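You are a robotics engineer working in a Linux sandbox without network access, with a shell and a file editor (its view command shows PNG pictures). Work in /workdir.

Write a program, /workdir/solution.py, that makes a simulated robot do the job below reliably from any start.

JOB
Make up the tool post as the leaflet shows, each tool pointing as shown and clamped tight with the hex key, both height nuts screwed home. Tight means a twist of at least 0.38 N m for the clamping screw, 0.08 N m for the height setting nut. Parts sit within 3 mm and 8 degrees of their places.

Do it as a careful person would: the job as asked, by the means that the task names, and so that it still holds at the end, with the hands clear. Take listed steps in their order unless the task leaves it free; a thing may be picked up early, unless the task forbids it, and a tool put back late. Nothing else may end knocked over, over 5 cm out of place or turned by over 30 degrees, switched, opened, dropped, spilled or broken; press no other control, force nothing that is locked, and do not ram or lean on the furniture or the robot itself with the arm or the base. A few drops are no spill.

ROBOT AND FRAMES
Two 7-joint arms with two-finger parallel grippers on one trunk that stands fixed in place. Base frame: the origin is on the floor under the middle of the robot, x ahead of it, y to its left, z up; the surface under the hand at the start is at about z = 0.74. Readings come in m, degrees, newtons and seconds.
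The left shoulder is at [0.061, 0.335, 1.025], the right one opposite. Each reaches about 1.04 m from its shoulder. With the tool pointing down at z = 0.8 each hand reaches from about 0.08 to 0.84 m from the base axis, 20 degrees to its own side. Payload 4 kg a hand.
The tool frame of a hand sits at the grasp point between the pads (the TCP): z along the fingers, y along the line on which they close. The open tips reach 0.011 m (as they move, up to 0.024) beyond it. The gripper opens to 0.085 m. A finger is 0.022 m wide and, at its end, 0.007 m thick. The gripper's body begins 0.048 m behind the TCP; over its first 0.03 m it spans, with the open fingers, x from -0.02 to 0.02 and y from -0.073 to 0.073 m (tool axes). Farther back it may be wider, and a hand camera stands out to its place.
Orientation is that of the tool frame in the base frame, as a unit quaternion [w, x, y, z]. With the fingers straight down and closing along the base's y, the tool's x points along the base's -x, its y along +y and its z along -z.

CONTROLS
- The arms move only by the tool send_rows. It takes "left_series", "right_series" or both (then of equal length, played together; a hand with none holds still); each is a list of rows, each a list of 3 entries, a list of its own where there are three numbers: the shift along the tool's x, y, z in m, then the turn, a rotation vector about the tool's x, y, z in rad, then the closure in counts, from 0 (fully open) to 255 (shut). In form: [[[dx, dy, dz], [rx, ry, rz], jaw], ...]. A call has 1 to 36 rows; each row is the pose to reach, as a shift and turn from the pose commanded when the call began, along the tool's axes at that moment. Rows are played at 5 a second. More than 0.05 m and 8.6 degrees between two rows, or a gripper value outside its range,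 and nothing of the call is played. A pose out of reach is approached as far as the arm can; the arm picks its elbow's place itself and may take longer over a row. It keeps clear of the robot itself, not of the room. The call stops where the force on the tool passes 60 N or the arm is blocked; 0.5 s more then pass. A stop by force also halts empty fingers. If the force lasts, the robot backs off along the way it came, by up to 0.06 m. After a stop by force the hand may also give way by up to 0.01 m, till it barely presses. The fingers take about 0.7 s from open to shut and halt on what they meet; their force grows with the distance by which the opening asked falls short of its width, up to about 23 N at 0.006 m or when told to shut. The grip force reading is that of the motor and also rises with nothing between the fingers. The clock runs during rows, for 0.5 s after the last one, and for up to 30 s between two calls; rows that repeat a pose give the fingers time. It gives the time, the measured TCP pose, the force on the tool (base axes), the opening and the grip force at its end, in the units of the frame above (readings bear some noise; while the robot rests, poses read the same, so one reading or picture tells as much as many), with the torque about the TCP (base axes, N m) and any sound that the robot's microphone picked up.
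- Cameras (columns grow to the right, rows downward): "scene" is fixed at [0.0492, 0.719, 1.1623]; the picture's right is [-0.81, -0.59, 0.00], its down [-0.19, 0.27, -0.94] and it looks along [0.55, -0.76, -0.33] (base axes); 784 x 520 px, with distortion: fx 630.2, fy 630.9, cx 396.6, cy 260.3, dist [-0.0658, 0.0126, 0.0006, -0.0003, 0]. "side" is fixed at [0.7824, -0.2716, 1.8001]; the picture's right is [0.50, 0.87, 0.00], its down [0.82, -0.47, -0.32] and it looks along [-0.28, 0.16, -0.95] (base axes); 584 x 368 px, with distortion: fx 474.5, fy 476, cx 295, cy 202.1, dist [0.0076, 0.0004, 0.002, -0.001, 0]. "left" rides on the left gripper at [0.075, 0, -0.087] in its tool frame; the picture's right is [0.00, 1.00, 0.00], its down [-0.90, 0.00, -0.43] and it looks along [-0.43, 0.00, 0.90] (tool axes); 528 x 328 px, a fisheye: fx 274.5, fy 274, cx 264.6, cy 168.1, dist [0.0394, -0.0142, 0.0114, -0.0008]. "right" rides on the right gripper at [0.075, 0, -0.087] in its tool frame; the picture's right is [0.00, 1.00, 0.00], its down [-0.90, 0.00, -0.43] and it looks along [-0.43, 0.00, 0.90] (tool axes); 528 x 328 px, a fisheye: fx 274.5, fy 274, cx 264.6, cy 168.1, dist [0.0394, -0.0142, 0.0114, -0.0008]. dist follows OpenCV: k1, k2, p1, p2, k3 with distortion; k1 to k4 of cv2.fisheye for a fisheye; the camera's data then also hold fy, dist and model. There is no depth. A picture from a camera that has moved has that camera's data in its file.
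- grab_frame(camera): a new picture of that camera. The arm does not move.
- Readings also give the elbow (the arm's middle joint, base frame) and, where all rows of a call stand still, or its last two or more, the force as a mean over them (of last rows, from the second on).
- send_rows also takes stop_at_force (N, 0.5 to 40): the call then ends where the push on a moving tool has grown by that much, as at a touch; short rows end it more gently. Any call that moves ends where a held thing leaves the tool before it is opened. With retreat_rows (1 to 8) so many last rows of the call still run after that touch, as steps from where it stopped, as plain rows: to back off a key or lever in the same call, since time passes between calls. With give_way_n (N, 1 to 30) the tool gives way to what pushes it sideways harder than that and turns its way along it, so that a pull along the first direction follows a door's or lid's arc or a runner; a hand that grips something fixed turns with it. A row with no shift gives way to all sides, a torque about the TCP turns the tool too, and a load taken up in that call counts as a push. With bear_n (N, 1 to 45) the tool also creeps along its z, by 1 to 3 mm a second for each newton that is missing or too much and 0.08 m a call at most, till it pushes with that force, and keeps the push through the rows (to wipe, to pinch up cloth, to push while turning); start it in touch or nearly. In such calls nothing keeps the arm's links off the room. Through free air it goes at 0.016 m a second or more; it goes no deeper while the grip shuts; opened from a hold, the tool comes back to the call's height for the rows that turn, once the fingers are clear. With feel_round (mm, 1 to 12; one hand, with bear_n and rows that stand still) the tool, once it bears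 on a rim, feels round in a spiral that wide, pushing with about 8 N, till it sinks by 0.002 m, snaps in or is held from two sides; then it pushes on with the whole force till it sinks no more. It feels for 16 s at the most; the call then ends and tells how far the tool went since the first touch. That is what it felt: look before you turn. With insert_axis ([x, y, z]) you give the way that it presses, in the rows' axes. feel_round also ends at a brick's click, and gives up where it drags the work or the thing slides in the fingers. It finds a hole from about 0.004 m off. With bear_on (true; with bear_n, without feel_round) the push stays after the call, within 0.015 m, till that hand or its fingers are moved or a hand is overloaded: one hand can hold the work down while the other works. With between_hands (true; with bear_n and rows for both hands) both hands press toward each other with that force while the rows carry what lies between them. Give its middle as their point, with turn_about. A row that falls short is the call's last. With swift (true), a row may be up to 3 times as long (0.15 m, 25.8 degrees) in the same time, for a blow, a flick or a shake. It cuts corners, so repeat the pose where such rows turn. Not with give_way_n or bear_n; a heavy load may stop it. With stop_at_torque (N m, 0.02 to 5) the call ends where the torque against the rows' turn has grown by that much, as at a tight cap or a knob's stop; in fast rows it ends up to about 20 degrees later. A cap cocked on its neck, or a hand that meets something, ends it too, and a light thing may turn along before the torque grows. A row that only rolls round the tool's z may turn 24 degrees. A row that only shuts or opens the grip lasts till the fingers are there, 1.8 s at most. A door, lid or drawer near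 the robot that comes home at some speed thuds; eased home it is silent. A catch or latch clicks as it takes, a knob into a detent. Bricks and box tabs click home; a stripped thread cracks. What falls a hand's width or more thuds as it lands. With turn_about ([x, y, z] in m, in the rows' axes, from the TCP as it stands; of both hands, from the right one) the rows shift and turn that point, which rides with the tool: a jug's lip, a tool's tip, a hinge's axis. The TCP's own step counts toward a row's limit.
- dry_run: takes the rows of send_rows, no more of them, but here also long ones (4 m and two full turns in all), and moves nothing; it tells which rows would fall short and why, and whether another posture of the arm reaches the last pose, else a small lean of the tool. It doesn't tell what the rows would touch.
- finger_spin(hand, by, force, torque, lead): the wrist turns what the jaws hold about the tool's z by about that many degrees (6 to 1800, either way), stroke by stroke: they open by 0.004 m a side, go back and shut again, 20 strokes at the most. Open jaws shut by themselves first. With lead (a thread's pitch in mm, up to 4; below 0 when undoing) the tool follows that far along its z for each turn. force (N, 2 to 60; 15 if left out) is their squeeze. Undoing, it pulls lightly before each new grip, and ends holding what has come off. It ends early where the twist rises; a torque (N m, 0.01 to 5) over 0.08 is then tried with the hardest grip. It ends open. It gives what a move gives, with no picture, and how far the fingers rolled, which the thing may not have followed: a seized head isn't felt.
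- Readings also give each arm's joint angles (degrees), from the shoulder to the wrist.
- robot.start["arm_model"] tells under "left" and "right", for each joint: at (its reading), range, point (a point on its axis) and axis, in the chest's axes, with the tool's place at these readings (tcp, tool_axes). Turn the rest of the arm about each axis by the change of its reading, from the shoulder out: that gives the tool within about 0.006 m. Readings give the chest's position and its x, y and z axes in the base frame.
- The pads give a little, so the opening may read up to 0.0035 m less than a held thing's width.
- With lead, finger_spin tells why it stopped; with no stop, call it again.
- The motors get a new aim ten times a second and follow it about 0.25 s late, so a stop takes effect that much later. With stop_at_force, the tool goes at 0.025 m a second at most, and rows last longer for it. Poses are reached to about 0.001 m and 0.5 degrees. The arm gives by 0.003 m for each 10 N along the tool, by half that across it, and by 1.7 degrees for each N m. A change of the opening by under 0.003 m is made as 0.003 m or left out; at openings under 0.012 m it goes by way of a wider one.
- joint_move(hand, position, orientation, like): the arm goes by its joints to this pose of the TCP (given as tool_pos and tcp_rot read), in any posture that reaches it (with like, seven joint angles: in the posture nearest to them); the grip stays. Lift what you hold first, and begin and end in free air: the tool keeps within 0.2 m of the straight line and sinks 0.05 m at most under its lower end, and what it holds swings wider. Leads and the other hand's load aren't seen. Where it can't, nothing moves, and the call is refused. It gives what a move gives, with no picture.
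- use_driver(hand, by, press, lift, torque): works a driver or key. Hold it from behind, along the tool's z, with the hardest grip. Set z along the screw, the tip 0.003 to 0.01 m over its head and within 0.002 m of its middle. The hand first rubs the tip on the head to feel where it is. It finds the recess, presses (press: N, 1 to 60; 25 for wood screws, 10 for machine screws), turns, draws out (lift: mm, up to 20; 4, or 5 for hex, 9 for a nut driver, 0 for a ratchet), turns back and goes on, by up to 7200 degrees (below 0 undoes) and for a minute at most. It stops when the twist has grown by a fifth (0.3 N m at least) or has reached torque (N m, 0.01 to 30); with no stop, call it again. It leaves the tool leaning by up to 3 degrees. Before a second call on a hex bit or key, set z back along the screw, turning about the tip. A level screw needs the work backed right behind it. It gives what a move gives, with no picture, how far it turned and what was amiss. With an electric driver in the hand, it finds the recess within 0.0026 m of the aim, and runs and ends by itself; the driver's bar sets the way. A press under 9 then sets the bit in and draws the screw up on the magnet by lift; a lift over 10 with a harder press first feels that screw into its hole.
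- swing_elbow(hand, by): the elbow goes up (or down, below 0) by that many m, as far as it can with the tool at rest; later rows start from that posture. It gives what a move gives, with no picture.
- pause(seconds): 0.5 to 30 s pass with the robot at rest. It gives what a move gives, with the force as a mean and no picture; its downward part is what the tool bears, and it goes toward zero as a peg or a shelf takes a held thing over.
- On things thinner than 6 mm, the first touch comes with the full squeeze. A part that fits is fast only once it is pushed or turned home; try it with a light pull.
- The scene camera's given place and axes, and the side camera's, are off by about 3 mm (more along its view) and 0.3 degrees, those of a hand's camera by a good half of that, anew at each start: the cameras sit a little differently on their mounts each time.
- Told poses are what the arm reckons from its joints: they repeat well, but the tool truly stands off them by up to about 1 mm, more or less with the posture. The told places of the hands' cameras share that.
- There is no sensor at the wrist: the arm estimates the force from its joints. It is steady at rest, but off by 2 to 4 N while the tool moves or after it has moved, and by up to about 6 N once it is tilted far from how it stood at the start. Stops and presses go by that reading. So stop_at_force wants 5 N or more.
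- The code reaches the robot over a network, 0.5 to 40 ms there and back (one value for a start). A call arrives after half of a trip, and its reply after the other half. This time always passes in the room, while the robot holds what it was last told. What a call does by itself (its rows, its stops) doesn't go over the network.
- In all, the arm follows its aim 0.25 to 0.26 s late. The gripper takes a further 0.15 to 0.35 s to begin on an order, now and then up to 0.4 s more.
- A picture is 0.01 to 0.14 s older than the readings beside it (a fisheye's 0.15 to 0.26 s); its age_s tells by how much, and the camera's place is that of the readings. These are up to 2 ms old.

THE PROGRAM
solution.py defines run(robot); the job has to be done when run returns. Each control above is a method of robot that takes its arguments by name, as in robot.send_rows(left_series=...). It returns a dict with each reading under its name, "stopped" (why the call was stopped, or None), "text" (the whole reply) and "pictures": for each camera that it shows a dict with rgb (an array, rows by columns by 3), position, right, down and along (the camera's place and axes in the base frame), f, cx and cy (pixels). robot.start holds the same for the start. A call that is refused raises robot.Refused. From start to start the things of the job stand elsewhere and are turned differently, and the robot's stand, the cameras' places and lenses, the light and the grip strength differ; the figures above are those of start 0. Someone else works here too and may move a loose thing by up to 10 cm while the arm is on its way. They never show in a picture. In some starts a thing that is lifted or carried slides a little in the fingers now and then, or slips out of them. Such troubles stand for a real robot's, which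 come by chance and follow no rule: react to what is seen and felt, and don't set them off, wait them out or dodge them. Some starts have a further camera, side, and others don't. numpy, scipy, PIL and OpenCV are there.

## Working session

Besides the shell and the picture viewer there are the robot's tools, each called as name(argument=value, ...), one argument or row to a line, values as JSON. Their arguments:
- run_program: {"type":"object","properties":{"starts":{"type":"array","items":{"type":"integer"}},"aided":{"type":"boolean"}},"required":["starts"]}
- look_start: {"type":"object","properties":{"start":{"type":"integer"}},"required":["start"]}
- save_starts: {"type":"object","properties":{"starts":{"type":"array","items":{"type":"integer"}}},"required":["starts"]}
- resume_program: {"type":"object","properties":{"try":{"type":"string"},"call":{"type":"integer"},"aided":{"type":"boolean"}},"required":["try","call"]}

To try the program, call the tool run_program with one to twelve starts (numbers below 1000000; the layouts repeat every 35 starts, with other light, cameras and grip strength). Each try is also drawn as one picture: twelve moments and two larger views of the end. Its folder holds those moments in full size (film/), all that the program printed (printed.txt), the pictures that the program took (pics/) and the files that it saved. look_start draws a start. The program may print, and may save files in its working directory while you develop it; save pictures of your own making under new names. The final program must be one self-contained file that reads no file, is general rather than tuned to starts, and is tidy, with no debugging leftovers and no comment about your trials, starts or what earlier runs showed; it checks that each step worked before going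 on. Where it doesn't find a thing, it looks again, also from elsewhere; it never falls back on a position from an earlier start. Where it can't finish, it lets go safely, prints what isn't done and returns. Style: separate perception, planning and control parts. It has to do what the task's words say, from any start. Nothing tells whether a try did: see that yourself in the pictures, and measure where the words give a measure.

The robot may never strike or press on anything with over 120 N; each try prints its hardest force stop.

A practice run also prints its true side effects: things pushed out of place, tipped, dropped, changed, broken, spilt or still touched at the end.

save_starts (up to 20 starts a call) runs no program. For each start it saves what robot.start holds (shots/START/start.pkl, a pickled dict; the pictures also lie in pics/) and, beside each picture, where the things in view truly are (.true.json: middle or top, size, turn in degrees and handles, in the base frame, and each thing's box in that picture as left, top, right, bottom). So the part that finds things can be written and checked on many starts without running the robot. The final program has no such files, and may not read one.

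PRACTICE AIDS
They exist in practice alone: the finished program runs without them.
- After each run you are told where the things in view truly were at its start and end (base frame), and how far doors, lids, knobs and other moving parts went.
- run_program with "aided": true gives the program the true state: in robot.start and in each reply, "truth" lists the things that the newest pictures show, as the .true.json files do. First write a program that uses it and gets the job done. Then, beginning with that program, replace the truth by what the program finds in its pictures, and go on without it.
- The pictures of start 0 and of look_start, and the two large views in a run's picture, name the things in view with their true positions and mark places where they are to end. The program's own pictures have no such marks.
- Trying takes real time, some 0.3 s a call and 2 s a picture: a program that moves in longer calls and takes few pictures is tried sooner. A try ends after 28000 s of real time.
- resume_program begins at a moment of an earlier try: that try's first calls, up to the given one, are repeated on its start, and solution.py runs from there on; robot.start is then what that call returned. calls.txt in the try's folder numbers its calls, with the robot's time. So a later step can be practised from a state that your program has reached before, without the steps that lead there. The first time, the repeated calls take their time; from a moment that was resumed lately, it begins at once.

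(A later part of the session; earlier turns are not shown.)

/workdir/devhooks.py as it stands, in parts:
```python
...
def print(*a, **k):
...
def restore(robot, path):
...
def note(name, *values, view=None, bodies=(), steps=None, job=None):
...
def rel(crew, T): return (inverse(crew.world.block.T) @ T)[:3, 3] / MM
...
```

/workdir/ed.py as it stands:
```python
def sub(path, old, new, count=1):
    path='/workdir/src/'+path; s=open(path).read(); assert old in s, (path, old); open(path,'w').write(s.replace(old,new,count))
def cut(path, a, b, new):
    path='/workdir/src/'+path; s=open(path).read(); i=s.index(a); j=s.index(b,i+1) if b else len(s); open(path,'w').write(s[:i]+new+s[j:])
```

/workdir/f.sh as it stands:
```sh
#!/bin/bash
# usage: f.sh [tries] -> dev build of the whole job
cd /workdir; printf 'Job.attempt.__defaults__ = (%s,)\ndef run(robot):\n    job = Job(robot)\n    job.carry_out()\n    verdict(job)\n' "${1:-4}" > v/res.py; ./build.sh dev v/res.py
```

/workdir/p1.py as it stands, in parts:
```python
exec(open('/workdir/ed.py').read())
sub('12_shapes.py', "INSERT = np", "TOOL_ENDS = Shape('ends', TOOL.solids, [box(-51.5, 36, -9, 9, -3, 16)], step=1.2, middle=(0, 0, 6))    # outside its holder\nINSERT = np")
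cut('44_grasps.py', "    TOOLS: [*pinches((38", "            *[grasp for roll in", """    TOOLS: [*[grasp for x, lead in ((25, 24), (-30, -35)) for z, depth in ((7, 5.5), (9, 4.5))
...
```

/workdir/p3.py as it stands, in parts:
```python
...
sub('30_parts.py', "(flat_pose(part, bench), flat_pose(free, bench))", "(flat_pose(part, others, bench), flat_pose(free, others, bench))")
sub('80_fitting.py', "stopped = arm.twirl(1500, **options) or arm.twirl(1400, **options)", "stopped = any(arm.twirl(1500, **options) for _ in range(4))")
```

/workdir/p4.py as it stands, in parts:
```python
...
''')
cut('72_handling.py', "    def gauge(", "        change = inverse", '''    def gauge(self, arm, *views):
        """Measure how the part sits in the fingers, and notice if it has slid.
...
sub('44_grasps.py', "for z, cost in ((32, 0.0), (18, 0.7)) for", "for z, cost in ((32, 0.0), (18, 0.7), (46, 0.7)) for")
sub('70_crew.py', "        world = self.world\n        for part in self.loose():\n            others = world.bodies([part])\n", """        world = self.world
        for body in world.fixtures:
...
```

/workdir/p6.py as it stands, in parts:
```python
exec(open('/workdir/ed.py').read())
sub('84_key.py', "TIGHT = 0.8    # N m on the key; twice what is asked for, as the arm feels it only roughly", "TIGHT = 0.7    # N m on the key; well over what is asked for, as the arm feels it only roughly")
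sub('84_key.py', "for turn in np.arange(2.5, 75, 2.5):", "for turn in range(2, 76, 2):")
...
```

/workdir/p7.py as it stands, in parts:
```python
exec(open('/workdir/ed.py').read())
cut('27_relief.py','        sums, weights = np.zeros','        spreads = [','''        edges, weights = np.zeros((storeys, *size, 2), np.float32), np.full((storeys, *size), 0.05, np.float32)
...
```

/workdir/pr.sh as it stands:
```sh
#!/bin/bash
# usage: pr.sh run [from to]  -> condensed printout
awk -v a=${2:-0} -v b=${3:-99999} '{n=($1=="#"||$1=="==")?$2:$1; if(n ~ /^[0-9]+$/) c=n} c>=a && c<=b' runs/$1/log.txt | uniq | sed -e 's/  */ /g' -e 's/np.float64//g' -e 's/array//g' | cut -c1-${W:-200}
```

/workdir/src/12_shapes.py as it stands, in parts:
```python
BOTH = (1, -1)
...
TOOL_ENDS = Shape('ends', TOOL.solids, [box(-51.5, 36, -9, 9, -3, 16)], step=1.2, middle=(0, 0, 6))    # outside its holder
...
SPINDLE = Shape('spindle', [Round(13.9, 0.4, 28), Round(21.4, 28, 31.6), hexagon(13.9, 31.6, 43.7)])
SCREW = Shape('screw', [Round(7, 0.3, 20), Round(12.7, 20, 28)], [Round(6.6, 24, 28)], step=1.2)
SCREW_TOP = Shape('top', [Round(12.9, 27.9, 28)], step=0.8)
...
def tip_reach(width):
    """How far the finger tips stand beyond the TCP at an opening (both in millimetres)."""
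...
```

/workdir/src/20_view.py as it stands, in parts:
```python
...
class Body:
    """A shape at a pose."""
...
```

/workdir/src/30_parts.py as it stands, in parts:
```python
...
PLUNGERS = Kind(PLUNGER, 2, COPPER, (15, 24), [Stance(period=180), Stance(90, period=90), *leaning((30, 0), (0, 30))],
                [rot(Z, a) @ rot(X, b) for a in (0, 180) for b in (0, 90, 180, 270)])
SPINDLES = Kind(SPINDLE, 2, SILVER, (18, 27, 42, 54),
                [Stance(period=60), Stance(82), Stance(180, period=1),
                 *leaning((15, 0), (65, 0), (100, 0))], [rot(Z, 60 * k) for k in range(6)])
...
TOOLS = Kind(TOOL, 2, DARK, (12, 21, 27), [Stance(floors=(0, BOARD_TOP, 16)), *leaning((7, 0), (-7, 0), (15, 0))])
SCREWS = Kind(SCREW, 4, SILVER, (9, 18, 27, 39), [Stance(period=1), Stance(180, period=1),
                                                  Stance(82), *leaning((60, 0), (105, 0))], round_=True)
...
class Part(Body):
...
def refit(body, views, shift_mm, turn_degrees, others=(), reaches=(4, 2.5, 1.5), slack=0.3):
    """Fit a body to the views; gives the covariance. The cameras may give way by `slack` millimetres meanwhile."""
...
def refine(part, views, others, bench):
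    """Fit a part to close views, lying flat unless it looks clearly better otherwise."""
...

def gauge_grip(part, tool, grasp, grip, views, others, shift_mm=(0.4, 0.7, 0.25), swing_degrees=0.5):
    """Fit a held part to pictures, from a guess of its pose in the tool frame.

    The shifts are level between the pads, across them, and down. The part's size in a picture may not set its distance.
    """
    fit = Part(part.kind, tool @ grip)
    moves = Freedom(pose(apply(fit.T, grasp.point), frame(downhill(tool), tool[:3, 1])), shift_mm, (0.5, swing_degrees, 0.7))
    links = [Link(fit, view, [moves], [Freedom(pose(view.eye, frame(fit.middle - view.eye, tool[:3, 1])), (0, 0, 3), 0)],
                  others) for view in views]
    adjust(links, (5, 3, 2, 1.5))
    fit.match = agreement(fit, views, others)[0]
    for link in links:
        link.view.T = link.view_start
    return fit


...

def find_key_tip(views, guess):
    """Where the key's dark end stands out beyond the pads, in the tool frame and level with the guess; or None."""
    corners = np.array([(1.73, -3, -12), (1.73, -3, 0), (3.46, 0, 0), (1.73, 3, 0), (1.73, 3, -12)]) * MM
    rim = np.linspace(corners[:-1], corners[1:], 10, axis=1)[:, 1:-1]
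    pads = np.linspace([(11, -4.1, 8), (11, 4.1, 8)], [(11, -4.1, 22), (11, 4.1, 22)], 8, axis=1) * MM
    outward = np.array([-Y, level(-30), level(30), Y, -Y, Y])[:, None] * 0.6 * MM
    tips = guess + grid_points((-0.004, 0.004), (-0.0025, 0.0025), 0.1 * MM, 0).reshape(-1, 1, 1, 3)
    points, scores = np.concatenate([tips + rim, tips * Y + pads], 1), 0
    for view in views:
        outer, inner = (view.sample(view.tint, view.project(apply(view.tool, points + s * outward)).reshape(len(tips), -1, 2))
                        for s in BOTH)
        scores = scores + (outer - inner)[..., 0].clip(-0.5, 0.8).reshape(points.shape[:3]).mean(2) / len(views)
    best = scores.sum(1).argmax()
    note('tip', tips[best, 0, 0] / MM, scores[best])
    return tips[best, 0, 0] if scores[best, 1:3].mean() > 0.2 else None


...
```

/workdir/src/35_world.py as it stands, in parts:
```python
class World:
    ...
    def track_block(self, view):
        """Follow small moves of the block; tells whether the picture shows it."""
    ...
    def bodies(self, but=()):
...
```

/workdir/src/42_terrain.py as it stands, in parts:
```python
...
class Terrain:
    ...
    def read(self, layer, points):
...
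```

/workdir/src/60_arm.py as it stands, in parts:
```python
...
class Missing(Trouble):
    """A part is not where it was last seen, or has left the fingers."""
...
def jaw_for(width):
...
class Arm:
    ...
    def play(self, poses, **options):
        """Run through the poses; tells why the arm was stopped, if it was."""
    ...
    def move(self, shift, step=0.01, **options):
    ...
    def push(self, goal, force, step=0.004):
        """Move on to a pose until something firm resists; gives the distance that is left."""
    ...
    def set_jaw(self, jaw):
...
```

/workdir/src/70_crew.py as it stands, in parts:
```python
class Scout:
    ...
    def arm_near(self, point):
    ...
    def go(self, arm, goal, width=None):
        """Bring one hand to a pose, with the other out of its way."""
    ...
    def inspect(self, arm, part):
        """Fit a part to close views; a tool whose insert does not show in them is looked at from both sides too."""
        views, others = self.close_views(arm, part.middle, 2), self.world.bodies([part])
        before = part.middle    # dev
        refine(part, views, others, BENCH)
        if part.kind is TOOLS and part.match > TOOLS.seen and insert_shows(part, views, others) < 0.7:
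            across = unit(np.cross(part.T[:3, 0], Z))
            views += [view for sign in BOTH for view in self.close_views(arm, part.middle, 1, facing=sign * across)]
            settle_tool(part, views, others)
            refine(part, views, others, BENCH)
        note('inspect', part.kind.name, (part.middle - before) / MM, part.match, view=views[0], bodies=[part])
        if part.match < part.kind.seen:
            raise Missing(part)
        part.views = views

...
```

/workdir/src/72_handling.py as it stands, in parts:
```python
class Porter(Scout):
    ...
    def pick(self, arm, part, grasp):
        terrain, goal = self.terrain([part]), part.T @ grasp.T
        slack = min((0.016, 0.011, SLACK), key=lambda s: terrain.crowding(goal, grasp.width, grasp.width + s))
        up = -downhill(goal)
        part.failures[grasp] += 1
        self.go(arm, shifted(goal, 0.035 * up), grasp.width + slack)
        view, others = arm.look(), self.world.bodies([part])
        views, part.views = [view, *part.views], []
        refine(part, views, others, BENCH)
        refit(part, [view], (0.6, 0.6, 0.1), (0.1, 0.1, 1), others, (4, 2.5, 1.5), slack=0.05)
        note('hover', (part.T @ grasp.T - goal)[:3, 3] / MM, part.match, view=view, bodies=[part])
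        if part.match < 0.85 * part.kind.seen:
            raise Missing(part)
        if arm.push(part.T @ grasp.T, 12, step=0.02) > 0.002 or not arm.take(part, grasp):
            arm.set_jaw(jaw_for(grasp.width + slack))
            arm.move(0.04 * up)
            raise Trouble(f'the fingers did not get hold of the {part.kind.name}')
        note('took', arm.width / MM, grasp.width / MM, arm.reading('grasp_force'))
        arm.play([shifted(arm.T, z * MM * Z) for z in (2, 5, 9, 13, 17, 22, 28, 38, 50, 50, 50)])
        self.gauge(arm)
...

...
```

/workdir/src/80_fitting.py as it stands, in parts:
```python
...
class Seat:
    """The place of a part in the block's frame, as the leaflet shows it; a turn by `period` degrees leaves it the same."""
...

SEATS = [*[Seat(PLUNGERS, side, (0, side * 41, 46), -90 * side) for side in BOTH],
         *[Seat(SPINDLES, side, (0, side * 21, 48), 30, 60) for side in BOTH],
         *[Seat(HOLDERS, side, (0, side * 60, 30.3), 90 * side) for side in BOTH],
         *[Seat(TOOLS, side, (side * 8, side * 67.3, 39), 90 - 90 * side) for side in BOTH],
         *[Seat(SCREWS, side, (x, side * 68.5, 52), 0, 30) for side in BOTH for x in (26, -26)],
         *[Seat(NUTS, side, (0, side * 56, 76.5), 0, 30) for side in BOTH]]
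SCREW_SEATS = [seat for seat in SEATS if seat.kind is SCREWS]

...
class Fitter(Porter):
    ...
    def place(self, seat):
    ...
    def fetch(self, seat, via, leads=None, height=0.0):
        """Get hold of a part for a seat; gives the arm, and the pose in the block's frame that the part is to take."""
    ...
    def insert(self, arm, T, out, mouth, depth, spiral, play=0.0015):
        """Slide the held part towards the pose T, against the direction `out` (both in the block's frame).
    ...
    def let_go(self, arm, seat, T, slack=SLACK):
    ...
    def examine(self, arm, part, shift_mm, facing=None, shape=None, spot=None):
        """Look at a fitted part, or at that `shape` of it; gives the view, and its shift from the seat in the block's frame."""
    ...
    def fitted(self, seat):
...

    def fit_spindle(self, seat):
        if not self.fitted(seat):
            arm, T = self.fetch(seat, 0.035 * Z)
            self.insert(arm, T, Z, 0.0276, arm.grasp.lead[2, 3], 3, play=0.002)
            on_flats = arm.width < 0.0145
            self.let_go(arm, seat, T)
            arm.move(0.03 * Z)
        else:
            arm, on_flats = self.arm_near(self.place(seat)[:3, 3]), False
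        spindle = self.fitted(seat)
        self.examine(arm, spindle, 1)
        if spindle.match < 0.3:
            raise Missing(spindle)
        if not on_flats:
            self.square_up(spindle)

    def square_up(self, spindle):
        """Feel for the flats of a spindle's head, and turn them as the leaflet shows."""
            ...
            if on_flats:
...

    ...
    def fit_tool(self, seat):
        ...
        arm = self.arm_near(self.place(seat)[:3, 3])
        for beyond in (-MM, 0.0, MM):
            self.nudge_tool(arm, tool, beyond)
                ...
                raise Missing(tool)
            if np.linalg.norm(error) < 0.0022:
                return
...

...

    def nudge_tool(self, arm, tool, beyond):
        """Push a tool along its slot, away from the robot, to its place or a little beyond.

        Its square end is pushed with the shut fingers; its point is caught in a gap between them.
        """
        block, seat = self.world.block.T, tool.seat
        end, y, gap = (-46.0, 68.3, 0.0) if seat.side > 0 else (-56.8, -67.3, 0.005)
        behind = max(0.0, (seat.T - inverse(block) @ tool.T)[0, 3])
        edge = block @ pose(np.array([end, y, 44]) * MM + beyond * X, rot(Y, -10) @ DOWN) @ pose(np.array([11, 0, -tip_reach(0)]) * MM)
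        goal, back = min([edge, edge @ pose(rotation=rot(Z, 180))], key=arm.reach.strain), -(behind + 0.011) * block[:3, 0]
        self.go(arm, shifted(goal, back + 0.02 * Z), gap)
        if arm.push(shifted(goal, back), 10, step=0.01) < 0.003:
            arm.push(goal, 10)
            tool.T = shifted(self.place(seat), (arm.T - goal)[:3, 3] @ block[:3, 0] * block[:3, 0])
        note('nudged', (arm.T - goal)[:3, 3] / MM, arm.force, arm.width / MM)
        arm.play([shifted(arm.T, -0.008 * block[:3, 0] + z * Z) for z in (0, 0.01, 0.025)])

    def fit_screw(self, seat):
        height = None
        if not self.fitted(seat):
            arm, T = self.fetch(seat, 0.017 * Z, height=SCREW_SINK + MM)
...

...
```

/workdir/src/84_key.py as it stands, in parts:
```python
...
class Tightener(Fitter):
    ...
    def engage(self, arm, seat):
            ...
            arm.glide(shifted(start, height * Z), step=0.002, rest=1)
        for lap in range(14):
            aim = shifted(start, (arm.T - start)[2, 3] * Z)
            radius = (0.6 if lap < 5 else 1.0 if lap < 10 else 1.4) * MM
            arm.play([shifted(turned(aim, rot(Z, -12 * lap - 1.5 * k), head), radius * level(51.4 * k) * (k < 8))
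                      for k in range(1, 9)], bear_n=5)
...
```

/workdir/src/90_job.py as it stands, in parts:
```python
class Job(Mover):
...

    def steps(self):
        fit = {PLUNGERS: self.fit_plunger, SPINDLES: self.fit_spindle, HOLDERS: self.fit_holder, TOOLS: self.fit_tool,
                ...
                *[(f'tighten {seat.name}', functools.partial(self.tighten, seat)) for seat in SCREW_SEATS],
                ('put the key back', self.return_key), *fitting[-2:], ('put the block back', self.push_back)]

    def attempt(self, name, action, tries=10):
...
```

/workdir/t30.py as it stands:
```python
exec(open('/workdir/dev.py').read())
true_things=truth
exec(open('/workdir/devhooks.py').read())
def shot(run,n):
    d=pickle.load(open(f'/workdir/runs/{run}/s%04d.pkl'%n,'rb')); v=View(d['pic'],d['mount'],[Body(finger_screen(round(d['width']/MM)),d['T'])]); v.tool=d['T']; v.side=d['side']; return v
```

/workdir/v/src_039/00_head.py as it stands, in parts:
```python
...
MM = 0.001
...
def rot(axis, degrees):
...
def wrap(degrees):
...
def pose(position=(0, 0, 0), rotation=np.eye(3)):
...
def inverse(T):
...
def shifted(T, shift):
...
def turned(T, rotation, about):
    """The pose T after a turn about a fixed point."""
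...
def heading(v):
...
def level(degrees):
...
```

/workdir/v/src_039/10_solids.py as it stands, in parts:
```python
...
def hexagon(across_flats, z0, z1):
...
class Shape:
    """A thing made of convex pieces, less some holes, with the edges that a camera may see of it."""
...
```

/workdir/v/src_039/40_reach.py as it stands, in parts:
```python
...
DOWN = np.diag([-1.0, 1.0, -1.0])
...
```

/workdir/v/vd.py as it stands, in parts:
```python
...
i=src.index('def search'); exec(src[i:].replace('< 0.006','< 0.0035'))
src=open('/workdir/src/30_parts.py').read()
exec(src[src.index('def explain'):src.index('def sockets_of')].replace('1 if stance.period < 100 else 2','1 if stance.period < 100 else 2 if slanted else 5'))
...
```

View /workdir/v/a.png

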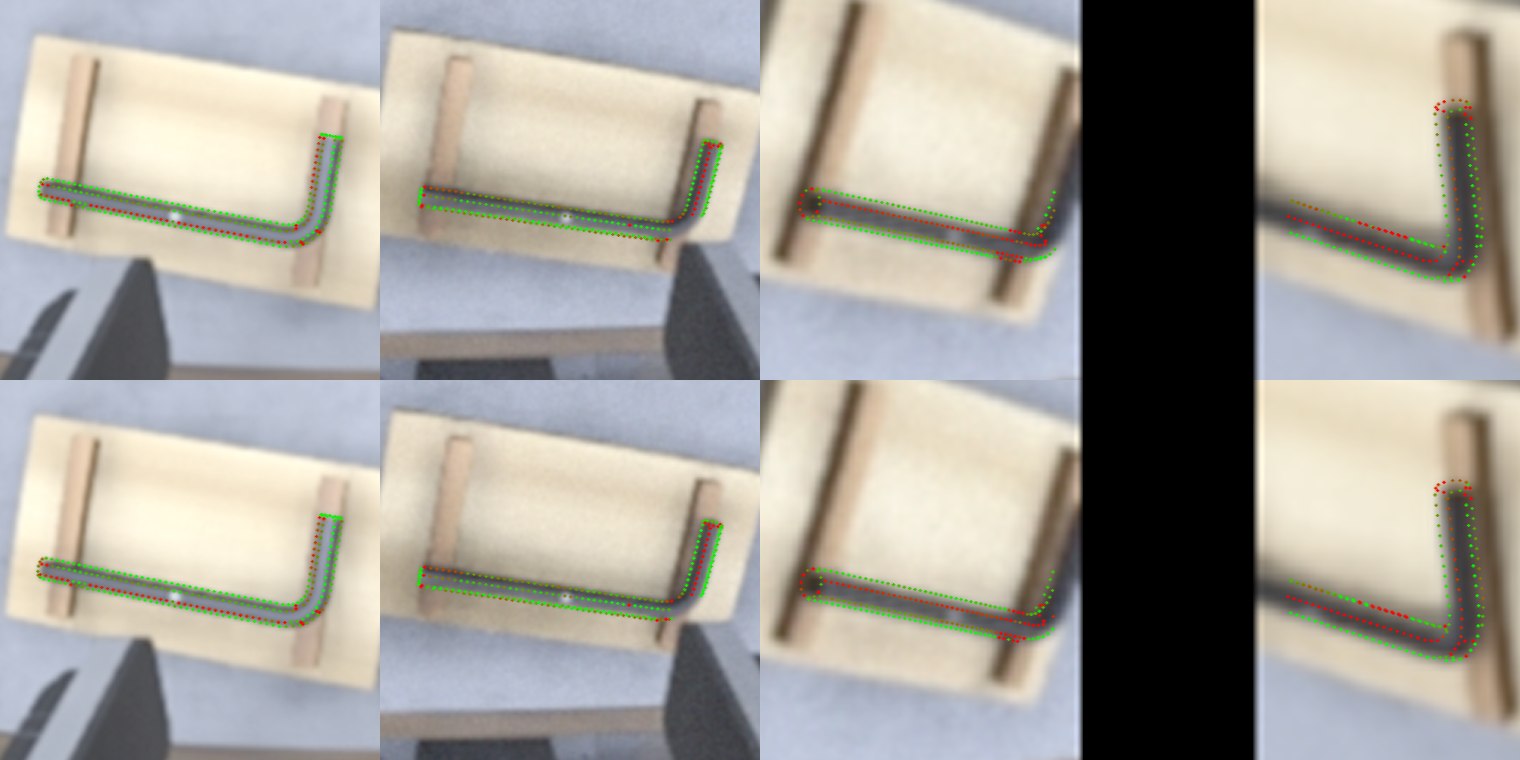

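```bash
cd /workdir; python3 - <<'E'
exec(open('/workdir/ed.py').read())
sub('30_parts.py','def gauge_grip','''def locate(part, views, others, bench):
    """Refine a part's pose, also from starts round about it, lest the fit cling to a shadow."""
    rivals = [Part(part.kind, shifted(part.T, 0.006 * level(azimuth))) for azimuth in range(0, 360, 60)]
    for fit in (part, *rivals):
        refine(fit, views, others, bench)
    best = max([part, *rivals], key=lambda fit: fit.match + 0.03 * (fit is part))
    part.T, part.match = best.T, best.match


def gauge_grip''')
sub('70_crew.py',"""        before = part.middle    # dev
        refine(part""","""        before = part.middle    # dev
        locate(part""")
sub('72_handling.py',"            arm.set_jaw(jaw_for(grasp.width + slack))\n            arm.move(0.04 * up)","            note('missed', (arm.T - part.T @ grasp.T)[:3, 3] / MM, arm.width / MM, arm.force)\n            arm.set_jaw(jaw_for(grasp.width + slack))\n            arm.move(0.04 * up)")
E
for r in runs/041_start[1-7] runs/039_start*; do grep -B7 "did not get hold" $r/log.txt 2>/dev/null| sed -e 's/  */ /g' | cut -c1-170 | sed "s/^/${r:5} /"; done
```

```text
041_start5  # 551 1417.8 send_rows ['stopped in row 2 (right hand): force'] [1.7 0.6 3.3]
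041_start5  551 height 0.61 [1.7 0.6 3.3] 
041_start5 == 552 fit the near right screw 0 t 1418.7 wall 1177 cpu 108
041_start5  552 plan screw 10.9 pick r g16 tilt0 | put r g16 tilt0 @[0.41 0.14 0.74] | pick r g4 tilt45 | place r g4 tilt36
041_start5  559 inspect screw [-0.17 -0.66 0.13] 0.49 TRUE [-2.64 0.08 -1.84] yaw -18.0 36 tilt 81 82.0 
041_start5  559 plan screw 9.92 pick r g16 tilt0 | put r g16 tilt0 @[0.41 0.14 0.74] | pick r g4 tilt45 | place r g4 tilt36
041_start5  562 hover [ 0.71 -0.22 -0.02] 0.5 TRUE [-3.35 0.28 -1.83] yaw -18.0 -134 tilt 81 82.0 
041_start5 fit the near right screw: the fingers did not get hold of the screw
041_start5 == 566 fit the near right screw 1 t 1436.2 wall 1191 cpu 110
041_start5  566 plan screw 10.1 pick r g17 tilt0 | put r g17 tilt0 @[0.41 0.14 0.74] | pick r g4 tilt45 | place r g4 tilt36
041_start5  573 inspect screw [-0.54 0.4 0.01] 0.52 TRUE [-1.68 -1.24 -1.84] yaw -18.0 -134 tilt 81 82.0 
041_start5  573 plan screw 10.73 pick r g17 tilt0 | put r g17 tilt0 @[0.41 0.14 0.74] | pick r g4 tilt45 | place r g4 tilt36
041_start5  577 hover [ 0.39 -1.08 -0. ] 0.56 TRUE [-1.96 -0.3 -1.84] yaw -18.0 -138 tilt 81 82.0 
041_start5 fit the near right screw: the fingers did not get hold of the screw
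```

```bash
cd /workdir; W=190 ./pr.sh 041_start5 577 645 | head -30; W=200 ./pr.sh 046_start6 1094 1110;  python3 mont.py v/a.png 4 1 runs/041_start5/o0559_inspect.jpg runs/041_start5/o0562_hover.jpg runs/041_start5/o0577_hover.jpg runs/046_start6/o1101_hover.jpg; sed -n 555,568p runs/041_start5/calls.txt
```

```text
 577 hover [ 0.39 -1.08 -0. ] 0.56 TRUE [-1.96 -0.3 -1.84] yaw -18.0 -138 tilt 81 82.0 
fit the near right screw: the fingers did not get hold of the screw
== 581 fit the near right screw 2 t 1455.5 wall 1204 cpu 111
 581 plan screw 12.92 pick r g16 tilt0 | put r g16 tilt0 @[0.41 0.14 0.74] | pick r g4 tilt45 | place r g4 tilt36
 589 inspect screw [-0.34 0.4 -0.01] 0.47 TRUE [-1.58 -0.74 -1.83] yaw -19.0 -139 tilt 81 82.0 
 589 plan screw 12.92 pick r g16 tilt0 | put r g16 tilt0 @[0.41 0.14 0.74] | pick r g4 tilt45 | place r g4 tilt36
 595 pushed [ 45.03 -26. 0. ] [ 43.22 -24.32 0.21] 
fit the near right screw: a screw is not where it should be
== 596 fit the near right screw 3 t 1478.9 wall 1219 cpu 113
 615 found [('screw', ([ 582.42, -343.57, 745.25]), (0.54))] {} 
 615 plan screw 1.54 pick r g6 tilt29 | place r g6 tilt51
 622 inspect screw [ 0.1 -0.43 0.23] 0.55 TRUE [-2.68 0.17 -1.84] yaw 110.0 61 tilt 81 82.0 
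 622 plan screw 1.54 pick r g6 tilt30 | place r g6 tilt51
 626 hover [ 0.17 -0.4 0.03] 0.5 TRUE [-2.18 0.02 -1.87] yaw 110.0 -126 tilt 81 82.0 
 628 took 12.8 13.0 39.0 
 630 slid? 0.62 0.62 
 630 gauge [-0.09 -0.4 0.02] [0.04 0.28 0.06] 0.62 TRUE [-2.53 -0.12 -1.64] yaw 109.0 -127 tilt 81 81.7 
 630 plan screw 0.22 place r g6 tilt51
 634 block [ 0.01 -0.04 0. ] 0.74 
 634 gauge [-0.17 0.21 -0.24] [-0.08 -0.17 -0.12] 0.71 TRUE [-1.64 0.44 0.48] yaw 104.0 -90 tilt 1 0.7 
 636 insert [-26.05 -69.04 60.28] 1.78 
 641 block [ 0.49 0.55 -0. ] 0.62 
 # 643 1603.5 finger_spin ['fingers rolled: 1010.0', 'strokes: 6'] [-0.1 -0.1 -0.5]
 # 644 1674.5 finger_spin ['fingers rolled: 900.0', 'strokes: 6'] [ 0.6 0.1 -1.2]
 # 645 1765.6 finger_spin ['fingers rolled: 498.0', 'strokes: 11', 'stopped: it turns too hard, or the strokes slip, at about 0.23 N m'] [ 0.7 1.3 -0.5]
 1094 inspect screw [-1.14 -1.49 0.35] 0.49 TRUE [ 0.73 -0.13 -1.85] yaw 86.0 -95 tilt 80 82.0 
 1094 plan screw 4.37 pick r g5 tilt44 | place r g5 tilt37
 1101 hover [ 0.17 -0.68 0.01] 0.58 TRUE [ 0.31 0.57 -1.85] yaw 86.0 89 tilt 80 82.0 
fit the far right screw: the fingers did not get hold of the screw
555 1422.3 s grab_frame
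556 1423.2 s send_rows
557 1426.1 s send_rows
558 1427.3 s send_rows
559 1427.3 s grab_frame
560 1429.4 s send_rows
561 1430.5 s send_rows
562 1430.5 s grab_frame
563 1432.6 s send_rows
564 1433.8 s send_rows
565 1434.9 s send_rows
566 1436.2 s send_rows
567 1438.1 s send_rows
568 1439.2 s send_rows
```

View /workdir/v/a.png

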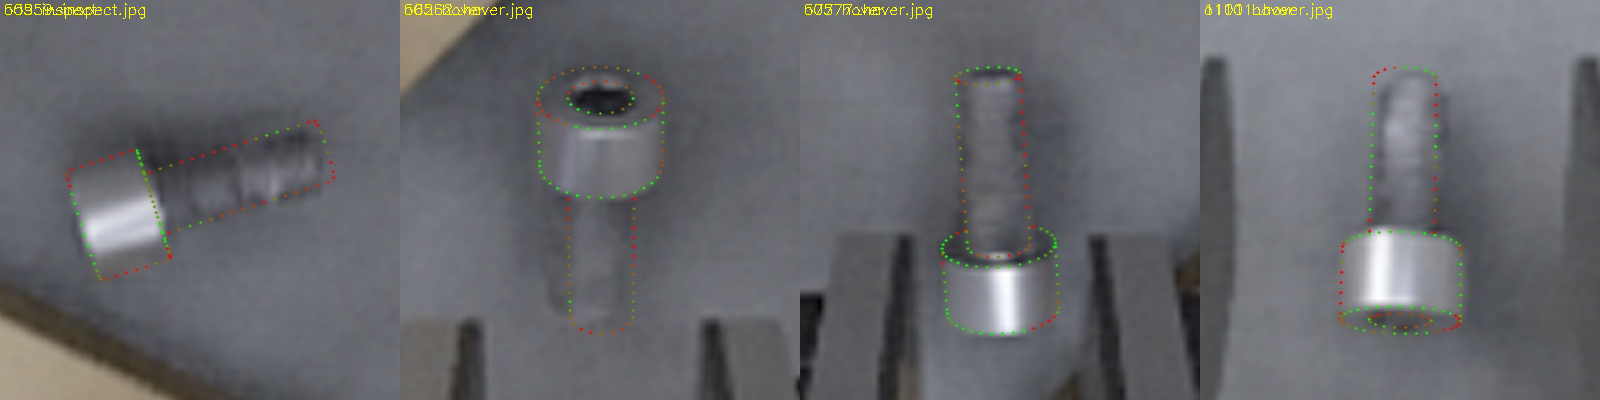

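```bash
cd /workdir; cat > t55.py <<'E'
exec(open('/workdir/t34.py').read())
run,side,lo=sys.argv[1],int(sys.argv[2]),int(sys.argv[3])
states=sorted(glob.glob(f'runs/{run}/c*.state')); last=None; out=[]
for f in sorted(glob.glob(f'runs/{run}/s*.pkl')):
    n=int(f[-8:-4])
    if n<lo or n>int(sys.argv[4]): continue
    st=min([s for s in states if int(s[-10:-6])>=n] or states[-1:])
    if st!=last: job=restore(None,st[5:-6]); last=st; out.append('\n['+restore(None,max(s for s in states if int(s[-10:-6])<n)[5:-6]).step+']')
    seat=[s for s in SEATS if s.kind is TOOLS and s.side==side][0]; v=shot(run,n); w=job.world
    if np.linalg.norm(v.eye-job.place(seat)[:3,3])>0.22 or not w.track_block(v): continue
    T=job.place(seat); others=w.bodies([job.fitted(seat)])
    fits=[Body(TOOL_ENDS,shifted(T,np.array([dx,side*dy,0])*MM)) for dx in (0,2.5) for dy in (0,2.5)]
    for b in fits: refit(b,[v],(2,2,0.1),(0.01,0.01,2),others,(4,3,2,1.5),0.05)
    b=max(fits,key=lambda b:b.match)
    if b.match>0.5: out.append('%d:%s%.1f'%(n,np.round(rel(job,b.T)-seat.T[:3,3]/MM,1)[:2],wrap(heading(b.T[:3,0])-heading(T[:3,0]))))
print(' '.join(out))
E
python3 t55.py 041_start2 1 290 1100; W=170 ./pr.sh 041_start2 285 470 | grep -E "slot|nudged|examine|finger_spin|insert|==|height"; grep VERDICT runs/041_start*/log.txt | cut -c1-220
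```

```text
[fit the left tool] 300:[-1.6  3.9]-2.5 310:[0.3 3.8]-2.4 
[fit the right tool] 348:[1.7 2.6]0.2 
[fit the far left screw] 377:[1.4 1.8]-1.8 
[fit the near left screw] 415:[1.5 2.3]1.4 
[fit the far right screw] 455:[1.4 5.4]0.1 
[fit the near right screw] 
[tighten the far left screw] 539:[0.9 2.3]2.5 
[tighten the far left screw] 545:[1.1 2.3]2.3 
[tighten the near left screw] 585:[1.7 2.3]1.3 
[tighten the near left screw] 591:[2.  2.2]-0.2 
[tighten the near left screw] 659:[2.  2.3]-0.4 
[tighten the near left screw] 665:[2.  2.3]-0.4 
[tighten the near left screw] 718:[1.5 3.3]-1.0 781:[2.  2.3]-0.4 
[tighten the far right screw] 
[tighten the far right screw] 
[tighten the far right screw] 
[tighten the far right screw] 995:[1.3 1.8]0.9 1001:[1.5 5.7]-3.0
 289 slot 0 1.28 [-27.66 67.47 40.34] 12.0 [-1.2 -0.7 -1.6] 
 295 nudged [-0.17 -0.2 0.48] [-1.3 -0.4 -0.3] 0.0 
 300 examine [-1.89 2.21 0.06] 0.59 TRUE [ 0.98 -1.33 1.29] yaw 90.0 -1 tilt 0 1.1 
 300 insert shows 0.9 
 305 nudged [ 0.35 0.27 -0.42] [-1.8 -0.7 -1.3] 0.0 
 310 examine [0.13 2.07 0.06] 0.56 TRUE [ 0.96 -0.95 1.14] yaw 90.0 -1 tilt 0 0.9 
 310 insert shows 0.9 
== 310 fit the right tool 0 t 478.1 wall 515 cpu 87
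 338 slot 0 0.7 [-33.43 -67.27 39.75] 12.0 [ 2.6 -1.6 0.6] 
 344 nudged [0.17 0.26 0.67] [-0.1 0.1 3. ] 4.8 
 348 examine [-0.64 -0.42 0.01] 0.74 TRUE [ 0.42 -0.41 1.55] yaw -91.0 179 tilt 0 0.1 
 348 insert shows 0.9 
== 348 fit the far left screw 0 t 531.9 wall 557 cpu 90
 372 insert [26.3 68.55 59.89] 1.39 
 # 379 656.4 finger_spin ['fingers rolled: 940.0', 'strokes: 6'] [ 0.4 -1.4 -0.4]
 # 380 727.6 finger_spin ['fingers rolled: 920.0', 'strokes: 6'] [ 0. -0.8 -0.9]
 # 381 774.8 finger_spin ['fingers rolled: 328.0', 'strokes: 5', 'stopped: it turns too hard, or the strokes slip, at about 0.26 N m'] [ 0.7 -0.3 0.3]
 387 height 0.11 [-2.3 0. 7.4] 
== 388 fit the near left screw 0 t 783.3 wall 721 cpu 94
 410 insert [-25.67 68.59 60.69] 2.19 
 # 417 893.9 finger_spin ['fingers rolled: 970.0', 'strokes: 6'] [ 0. -0.1 -1.4]
 # 418 964.5 finger_spin ['fingers rolled: 900.0', 'strokes: 6'] [-0.3 -0.9 -0.9]
 # 419 1009.9 finger_spin ['fingers rolled: 321.0', 'strokes: 5', 'stopped: it turns too hard, or the strokes slip, at about 0.28 N m'] [ 0.1 -0.7 -0.6]
 425 height 0.36 [-0.5 -2.1 0.7] 
== 426 fit the far right screw 0 t 1018.7 wall 883 cpu 97
 450 insert [ 26.04 -69.1 60.41] 1.91 
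 # 457 1131.8 finger_spin ['fingers rolled: 1000.0', 'strokes: 6'] [1.4 0.8 1.7]
 # 458 1202.0 finger_spin ['fingers rolled: 890.0', 'strokes: 6'] [ 1.2 -0.3 1.9]
 # 459 1247.8 finger_spin ['fingers rolled: 303.0', 'strokes: 5', 'stopped: it turns too hard, or the strokes slip, at about 0.28 N m'] [2.1 0.8 1.7]
 465 height 1.08 [0.7 0. 4.1] 
== 466 fit the near right screw 0 t 1256.5 wall 1045 cpu 100
runs/041_start1/log.txt:VERDICT ['left nut [ 37.9 307.9 -79.9] turn 0 tilt 98', 'right nut [-206.5 -162.5  -77.2] turn 0 tilt 0'] wall 1701
runs/041_start2/log.txt:VERDICT ['left tool [2.5 2.8 0.3] turn 0 tilt 0', 'left nut [-120.7  -12.2  -77. ] turn 0 tilt 0', 'right nut [-120.7   99.8  -77. ] turn 0 tilt 0'] wall 2309
runs/041_start3/log.txt:VERDICT fine wall 2176
runs/041_start4/log.txt:VERDICT ['left tool [-1.1 -0.3  0.5] turn 177 tilt 90', 'right tool [ 8.  67.3 -4.5] turn 0 tilt 0', 'far left screw [-101.3  181.4  -41.2] turn 0 tilt 0', 'near left screw [-49.3 181.4 -41.2] tur
runs/041_start5/log.txt:VERDICT ['right spindle [ 0.4 -0.  -0.1] turn 7 tilt 0', 'left nut [105.4  54.5 -77.3] turn 0 tilt 0', 'right nut [105.4 166.5 -77.3] turn 0 tilt 0'] wall 1933
runs/041_start6/log.txt:VERDICT ['left spindle [ 0.2  0.  -0.1] turn 16 tilt 0'] wall 2245
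runs/041_start7/log.txt:VERDICT fine wall 1899
```

```bash
cd /workdir; for r in runs/03[5-9]_* runs/041_*; do [ -f $r/log.txt ] && awk -v r=${r:5} '/^==/{t=($0~/fit the (left|right) tool/)?$5:""} t&&/examine|slot /{print r,t,$0}' $r/log.txt; done | sed 's/  */ /g' | cut -c1-130 | sort -k2,2 -s
```

```text
039_start11 left 287 slot 0 1.56 [-28.34 68.63 39.9 ] 12.0 [ 1.2 3.3 -2. ] 
039_start11 left 299 examine [-2.34 0.71 0.07] 0.52 TRUE [ 0.39 -0.21 1.34] yaw 90.0 -2 tilt 0 0.9 
039_start11 left 309 examine [-0.61 0.25 0.05] 0.46 TRUE [0.52 0.14 1.34] yaw 90.0 -1 tilt 0 0.4 
039_start2 left 287 slot 0 0.55 [-28.09 67.29 40.51] 12.0 [ 0.3 0.3 -0.2] 
039_start2 left 300 examine [-1.22 2.01 0.07] 0.6 TRUE [ 1.3 -1.13 1.24] yaw 90.0 -1 tilt 0 0.7 
039_start2 left 310 examine [-0.46 1.82 0.07] 0.56 TRUE [ 0.4 -0.86 1.14] yaw 90.0 -1 tilt 0 0.6 
039_start3 left 389 slot 0 0.61 [-27.1 67.13 40.46] 12.0 [-1.7 3.4 0.6] 
039_start3 left 401 examine [-0.64 0.09 0.04] 0.56 TRUE [ 0.26 -0.98 1.12] yaw 90.0 -2 tilt 0 1.3 
041_start1 left 446 slot 0 0.48 [-28.71 66.93 40.33] 11.9 [-0.4 0.9 -0.9] 
041_start1 left 457 examine [-1.35 0.54 0.06] 0.54 TRUE [ 2.04 -1.71 1.35] yaw 90.0 -1 tilt 0 1.3 
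041_start2 left 289 slot 0 1.28 [-27.66 67.47 40.34] 12.0 [-1.2 -0.7 -1.6] 
041_start2 left 300 examine [-1.89 2.21 0.06] 0.59 TRUE [ 0.98 -1.33 1.29] yaw 90.0 -1 tilt 0 1.1 
041_start2 left 310 examine [0.13 2.07 0.06] 0.56 TRUE [ 0.96 -0.95 1.14] yaw 90.0 -1 tilt 0 0.9 
041_start3 left 315 slot 0 0.71 [-27.46 67.39 40.77] 12.0 [1.7 1.9 1.2] 
041_start3 left 326 examine [-1.93 0.98 0.02] 0.51 TRUE [ 0.3 -1. 0.92] yaw 90.0 -1 tilt 0 0.6 
041_start4 left 398 slot 0 0.38 [-28.14 67.01 39.93] 12.0 [-0.7 -1.3 -1.1] 
041_start4 left 409 examine [ 6.15 0.25 -0.06] 0.27 TRUE [-7.55 -0.93 1.5 ] yaw -96.0 -1 tilt 90 0.2 
041_start4 left 616 slot 0 2.51 [-28.4 80.94 39.75] 12.0 [ 0.1 3.9 -0.9] 
041_start4 left 619 slot 0.9 2.7 [-28.28 81.07 40.64] 12.0 [-1.8 4.6 -0.2] 
041_start4 left 622 slot -0.9 2.4 [-28.54 80.96 40.02] 12.0 [-1.6 4.6 -1.2] 
041_start5 left 341 slot 0 0.89 [-27.04 66.45 41.06] 12.1 [ 0.5 0.7 -2.5] 
041_start5 left 355 examine [-1.82 0.01 0.02] 0.49 TRUE [ 0. -0.5 1.26] yaw 90.0 -1 tilt 0 0.6 
041_start6 left 365 slot 0 1.08 [-27.86 67.03 39.73] 12.0 [ 0.2 -0.3 -2.1] 
041_start6 left 376 examine [-1.37 0.84 0.01] 0.56 TRUE [-0.69 -0.69 1.23] yaw 89.0 -2 tilt 0 1.1 
041_start7 left 310 slot 0 0.73 [-28.86 67.57 39.8 ] 12.0 [0. 0.9 1.4] 
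041_start7 left 322 examine [-1.25 0.73 0.06] 0.57 TRUE [-0.29 -1.07 0.25] yaw 90.0 -1 tilt 0 1.0 
039_start11 right 337 slot 0 0.61 [-33.49 -67.22 40.8 ] 12.0 [ 2. 0.6 -0.5] 
039_start11 right 347 examine [-0.72 -1.05 0. ] 0.74 TRUE [1.52 1.34 1.47] yaw -89.0 180 tilt 0 0.2 
039_start2 right 338 slot 0 0.71 [-33.16 -67.55 40.19] 12.0 [-0.3 -2.3 -1.3] 
039_start2 right 350 examine [-0.8 -0.3 0. ] 0.75 TRUE [0.82 0.62 1.59] yaw -90.0 179 tilt 0 0.1 
039_start3 right 429 slot 0 0.73 [-32.57 -66.91 40.91] 12.0 [ 1.3 -1.1 -1.2] 
039_start3 right 441 examine [ 0.17 -1.81 -0.01] 0.74 TRUE [0.28 0.27 1.22] yaw -89.0 180 tilt 0 0.2 
041_start1 right 509 slot 0 0.72 [-33.84 -67.33 39.69] 11.9 [ 0.2 0. -0.7] 
041_start1 right 519 examine [-1.22 -0.67 -0. ] 0.75 TRUE [0.34 0.35 1.38] yaw -89.0 179 tilt 0 0.2 
041_start2 right 338 slot 0 0.7 [-33.43 -67.27 39.75] 12.0 [ 2.6 -1.6 0.6] 
041_start2 right 348 examine [-0.64 -0.42 0.01] 0.74 TRUE [ 0.42 -0.41 1.55] yaw -91.0 179 tilt 0 0.1 
041_start3 right 355 slot 0 0.49 [-32.86 -67.19 40.54] 12.0 [-0.2 -1.6 -0.2] 
041_start3 right 367 examine [-0.56 -2.04 0.03] 0.75 TRUE [0.26 0.72 1.08] yaw -89.0 179 tilt 0 0.3 
041_start5 right 406 slot 0 0.6 [-33.66 -67.46 39.87] 12.1 [ 0.2 0.4 -2.2] 
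041_start5 right 416 examine [-0.96 -0.91 -0. ] 0.7 TRUE [-1.42 0.74 1.33] yaw -90.0 179 tilt 0 0.5 
041_start6 right 419 slot 0 1.19 [-31.34 -67.38 40.3 ] 12.0 [-2.4 -0.3 0.3] 
041_start6 right 429 examine [-0.9 -0.16 -0. ] 0.75 TRUE [0.44 0.55 1.09] yaw -91.0 178 tilt 0 0.3 
041_start7 right 349 slot 0 0.64 [-33.81 -67.75 40.48] 12.0 [-1. -0.3 1.6] 
041_start7 right 359 examine [ 0.11 -0.77 0.06] 0.79 TRUE [ 0.45 -0.71 0.35] yaw -90.0 179 tilt 0 0.4 
```

```bash
cd /workdir; python3 - <<'E'
exec(open('/workdir/ed.py').read())
sub('12_shapes.py',"SCREW = Shape","SPINDLE_TOP = Shape('top', [hexagon(13.9, 43.5, 43.7)], step=0.8)\nSCREW = Shape")
sub('30_parts.py','def find_key_tip','''def find_turn(view, T):
    """By how much the head of a spindle is turned from the pose T; 30 degrees, the most, if the view does not show it."""
    tops = [Body(SPINDLE_TOP, T @ pose(rotation=rot(Z, yaw))) for yaw in (-20, 0, 20)]
    for top in tops:
        refit(top, [view], (1.5, 1.5, 0.01), (0.01, 0.01, 12), (), (5, 3, 2, 1.5))
    best = max(tops, key=lambda top: top.match)
    note('turn', wrap(6 * heading((inverse(T) @ best.T)[:3, 0])) / 6, best.match)
    return wrap(6 * heading((inverse(T) @ best.T)[:3, 0])) / 6 if best.match > 0.45 else 30


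def find_key_tip''')
cut('80_fitting.py','    def fit_spindle','    def square_up','''    def fit_spindle(self, seat):
        arm = self.arm_near(self.place(seat)[:3, 3])
        if not self.fitted(seat):
            arm, T = self.fetch(seat, 0.035 * Z)
            self.insert(arm, T, Z, 0.0276, arm.grasp.lead[2, 3], 3, play=0.002)
            self.let_go(arm, seat, T)
            arm.move(0.03 * Z)
        spindle = self.fitted(seat)
        view, _ = self.examine(arm, spindle, 1, Z)
        if spindle.match < 0.3:
            raise Missing(spindle)
        if self.fitted(SEATS[-1]) and FORCE: self.square_up(spindle)    # dev
        if abs(find_turn(view, self.place(seat))) > 3.5:
            self.square_up(spindle)

''')
sub('80_fitting.py',"for side in BOTH for x in (26, -26)],","for side in BOTH for x in (-26 * side, 26 * side)],")
sub('80_fitting.py',"SCREW_SEATS = [seat for seat in SEATS if seat.kind is SCREWS]","SPINDLE_SEATS, SCREW_SEATS = ([seat for seat in SEATS if seat.kind is kind] for kind in (SPINDLES, SCREWS))")
sub('80_fitting.py',"SEATS = [*[Seat(PLUNGERS","# Of two screws, that one comes first whose turning drags the tool against the back of its slot.\nSEATS = [*[Seat(PLUNGERS")
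cut('80_fitting.py','    def nudge_tool','    def fit_screw','''    def nudge_tool(self, arm, tool, beyond):
        """Push a tool along its slot, away from the robot, to its place or a little beyond.

        Its square end is pushed with the shut fingers, steering it against the back of the slot; its point is caught in
        a gap between them.
        """
        block, seat = self.world.block.T, tool.seat
        end, y, gap, steer = (-45.8, 67.8, 0.0, -3) if seat.side > 0 else (-56.8, -67.5, 0.005, 0)
        behind, way = max(0.0, (seat.T - inverse(block) @ tool.T)[0, 3]), block[:3, :3] @ level(steer)
        edge = block @ pose(np.array([end, y, 44]) * MM + beyond * X, rot(Z, steer) @ rot(Y, -10) @ DOWN)
        edge = edge @ pose(np.array([11, 0, -tip_reach(0)]) * MM)
        goal, back = min([edge, edge @ pose(rotation=rot(Z, 180))], key=arm.reach.strain), -(behind + 0.011) * way
        self.go(arm, shifted(goal, back + 0.02 * Z), gap)
        if arm.push(shifted(goal, back), 10, step=0.01) < 0.003:
            arm.push(goal, 10)
            tool.T = shifted(self.place(seat), (arm.T - goal)[:3, 3] @ block[:3, 0] * block[:3, 0])
        note('nudged', (arm.T - goal)[:3, 3] / MM, arm.force, arm.width / MM)
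        arm.play([shifted(arm.T, -0.008 * way + z * Z) for z in (0, 0.01, 0.025)])

''')
sub('80_fitting.py',"for beyond in (-MM, 0.0, MM):","for beyond, play in ((-0.5 * MM, 0.0018), (0.3 * MM, 0.0022), (MM, 0.0026)):")
sub('80_fitting.py',"if np.linalg.norm(error) < 0.0022:","if np.linalg.norm(error) < play:")
sub('84_key.py','''        for lap in range(14):
            aim = shifted(start, (arm.T - start)[2, 3] * Z)
            radius = (0.6 if lap < 5 else 1.0 if lap < 10 else 1.4) * MM
            arm.play([shifted(turned(aim, rot(Z, -12 * lap - 1.5 * k), head),''','''        for lap in range(23):
            aim = shifted(start, (arm.T - start)[2, 3] * Z)
            radius = (0.6 + 0.4 * (lap // 8)) * MM
            arm.play([shifted(turned(aim, rot(Z, -8 * lap - k), head),''')
sub('90_job.py' if 'def steps' in open('/workdir/src/90_job.py').read() else '84_key.py',"('put the block back', self.push_back)]","('put the block back', self.push_back),\n                *[(f'check {seat.name}', functools.partial(self.fit_spindle, seat)) for seat in SPINDLE_SEATS]]")
s=open('/workdir/devhooks.py').read(); open('/workdir/devhooks.py','w').write(s+'FORCE = True\n')
E
cat src/86_shove.py; ./f.sh 6
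```

```text
GIVE = 0.012    # by how much the arm lags behind while it slides the block


class Mover(Tightener):
    """Drawing the block within reach of an upright hand, and putting it back."""

    rest_home = None

    def shove(self, body, face, distance, width, tilt, depth=0.0):
        """Slide a body along the x axis of `face` with two fingers, which bear on it at that pose `depth` above their tips."""
        way = np.sign(distance)
        bearing = pose(np.array([-11 * way, 0, tip_reach(width / MM)]) * MM - depth * Z)
        touch = face @ pose(rotation=rot(Y, -tilt) @ DOWN) @ inverse(bearing)
        back, terrain = -way * 0.008 * face[:3, 0], self.terrain([body])
        choices = [(arm, shifted(touch @ pose(rotation=rot(Z, turn)), back)) for arm in self.arms for turn in (0, 180)]
        arm, start = min(choices, key=lambda choice: min(terrain.crowding(choice[1], width), 20) + sum(
            choice[0].reach.strain(shifted(choice[1], shift)) for shift in (0.03 * Z, distance * face[:3, 0])))
        self.go(arm, shifted(start, 0.03 * Z), width)
        if arm.push(start, 10, step=0.01) > 0.003:
            arm.move(0.03 * Z)
            raise Trouble(f'something is in the way of the hand by the {body.shape.name}')
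        arm.glide(shifted(start, distance * face[:3, 0] - back), step=0.004, rest=5)
        note('shoved', arm.force, (arm.T - start)[:3, 3] / MM, distance / MM)
        moved = (arm.T - start)[:3, 3] @ face[:3, 0] - way * 0.008
        arm.move(2 * back + 0.004 * Z, step=0.005)
        arm.move(0.04 * Z)
        return arm, shifted(body.T, moved * face[:3, 0])

    def shove_block(self, distance):
        world = self.world
        face = world.block.T @ pose(np.array([41.9, 0, BLOCK_TOP] if distance < 0 else [-41.9, 0, 52]) * MM)
        arm, T = self.shove(world.block, face, distance + math.copysign(GIVE, distance), 0.05, 22, 0.022 * (distance < 0))
        world.move_block(T)
        self.find_block_again(T[:3, 3])

    def shove_rest(self, distance):
        """Slide the key's rest, with the key on it, square to its long sides."""
        world, rest = self.world, self.world.rest
        across = rest.T @ pose(rotation=rot(Z, 90 * np.sign(rest.T[0, 1])))
        arm, T = self.shove(rest, across @ pose([-0.035 * np.sign(distance), 0, 0.003]), distance, 0.05, 0)
        for part in self.loose():
            if overlap(part, rest) > -0.003:
                part.T = T @ inverse(rest.T) @ part.T
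        if world.key_home is not None:
            world.key_home = T @ inverse(rest.T) @ world.key_home
        rest.T = T
        refit(rest, self.close_views(arm, rest.middle, 2, 0.22), (4, 4, 0.1), (0, 0, 3), world.bodies([rest]), (9, 6, 3, 1.5))
        note('rest', (rest.T - T)[:3, 3] / MM, rest.match)

    def shortfall(self):
        """By how much the block stands too far off."""
        for pull in np.arange(0, 0.2, 0.003):
            shift = -pull * self.world.block.T[:3, 0]
            if all(any(self.can_drive(arm, seat, shift) for arm in self.arms) for seat in SCREW_SEATS):
                return pull
        raise Trouble('the block is out of reach')

    def draw_in(self):
        world = self.world
        for _ in range(4):
            if not self.shortfall():
                return
            pull = max(self.shortfall() + 0.008, 0.012)
            zone = [Body(BLOCK, world.block.T @ pose(-d * X)) for d in np.arange(pull + 0.015, -0.03, -0.02)]
            push = self.rest_shift(zone[0])
            if push:
                zone += [Body(REST, shifted(world.rest.T, d * X)) for d in (-push - 0.01, 0.03)]
            for part in self.loose():
                if part.kind is not KEYS and not outside(apply(part.T, part.shape.skin), zone, 0.01).all():
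                    self.lay_aside(part, zone)
            if push:
                self.rest_home = world.rest.T if self.rest_home is None else self.rest_home
                self.shove_rest(-push)
            self.shove_block(-pull)
        raise Trouble('the block did not come within reach')

    def rest_shift(self, block):
        """How far the key's rest has to give way to the block."""
        rest = self.world.rest
        if rest is None:
            return 0.0
        corners = apply(inverse(block.T) @ rest.T, REST.skin)
        reach = corners[abs(corners[:, 1]) < 0.09, 0].max(initial=-1) + 0.06
        room = apply(rest.T, REST.corners)[:, 0].min() - self.world.front + 0.015
        return min(reach + 0.005, room) if reach > 0.008 else 0.0

    def push_back(self):
        world = self.world
        for _ in range(3):
            distance = (inverse(world.block.T) @ world.home)[0, 3]
            if distance < 0.02:
                break
            self.shove_block(distance)
        if self.rest_home is not None and np.linalg.norm((self.rest_home - world.rest.T)[:3, 3]) > 0.02:
            self.shove_rest(np.linalg.norm((self.rest_home - world.rest.T)[:3, 3]))
2960 solution.py
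```

```bash
cd /workdir; python3 - <<'E'
exec(open('/workdir/ed.py').read())
f='90_job.py' if 'def steps' in open('/workdir/src/90_job.py').read() else '84_key.py'
sub(f,"('put the block back', self.push_back),\n                *[(f'check {seat.name}', functools.partial(self.fit_spindle, seat)) for seat in SPINDLE_SEATS]]","\n                *[(f'check {seat.name}', functools.partial(self.fit_spindle, seat)) for seat in SPINDLE_SEATS],\n                ('put the block back', self.push_back)]")
sub(f,"*fitting[-2:], \n","*fitting[-2:],\n")
E
./f.sh 6; cp -r src v/src_047
```

```text
2961 solution.py
```

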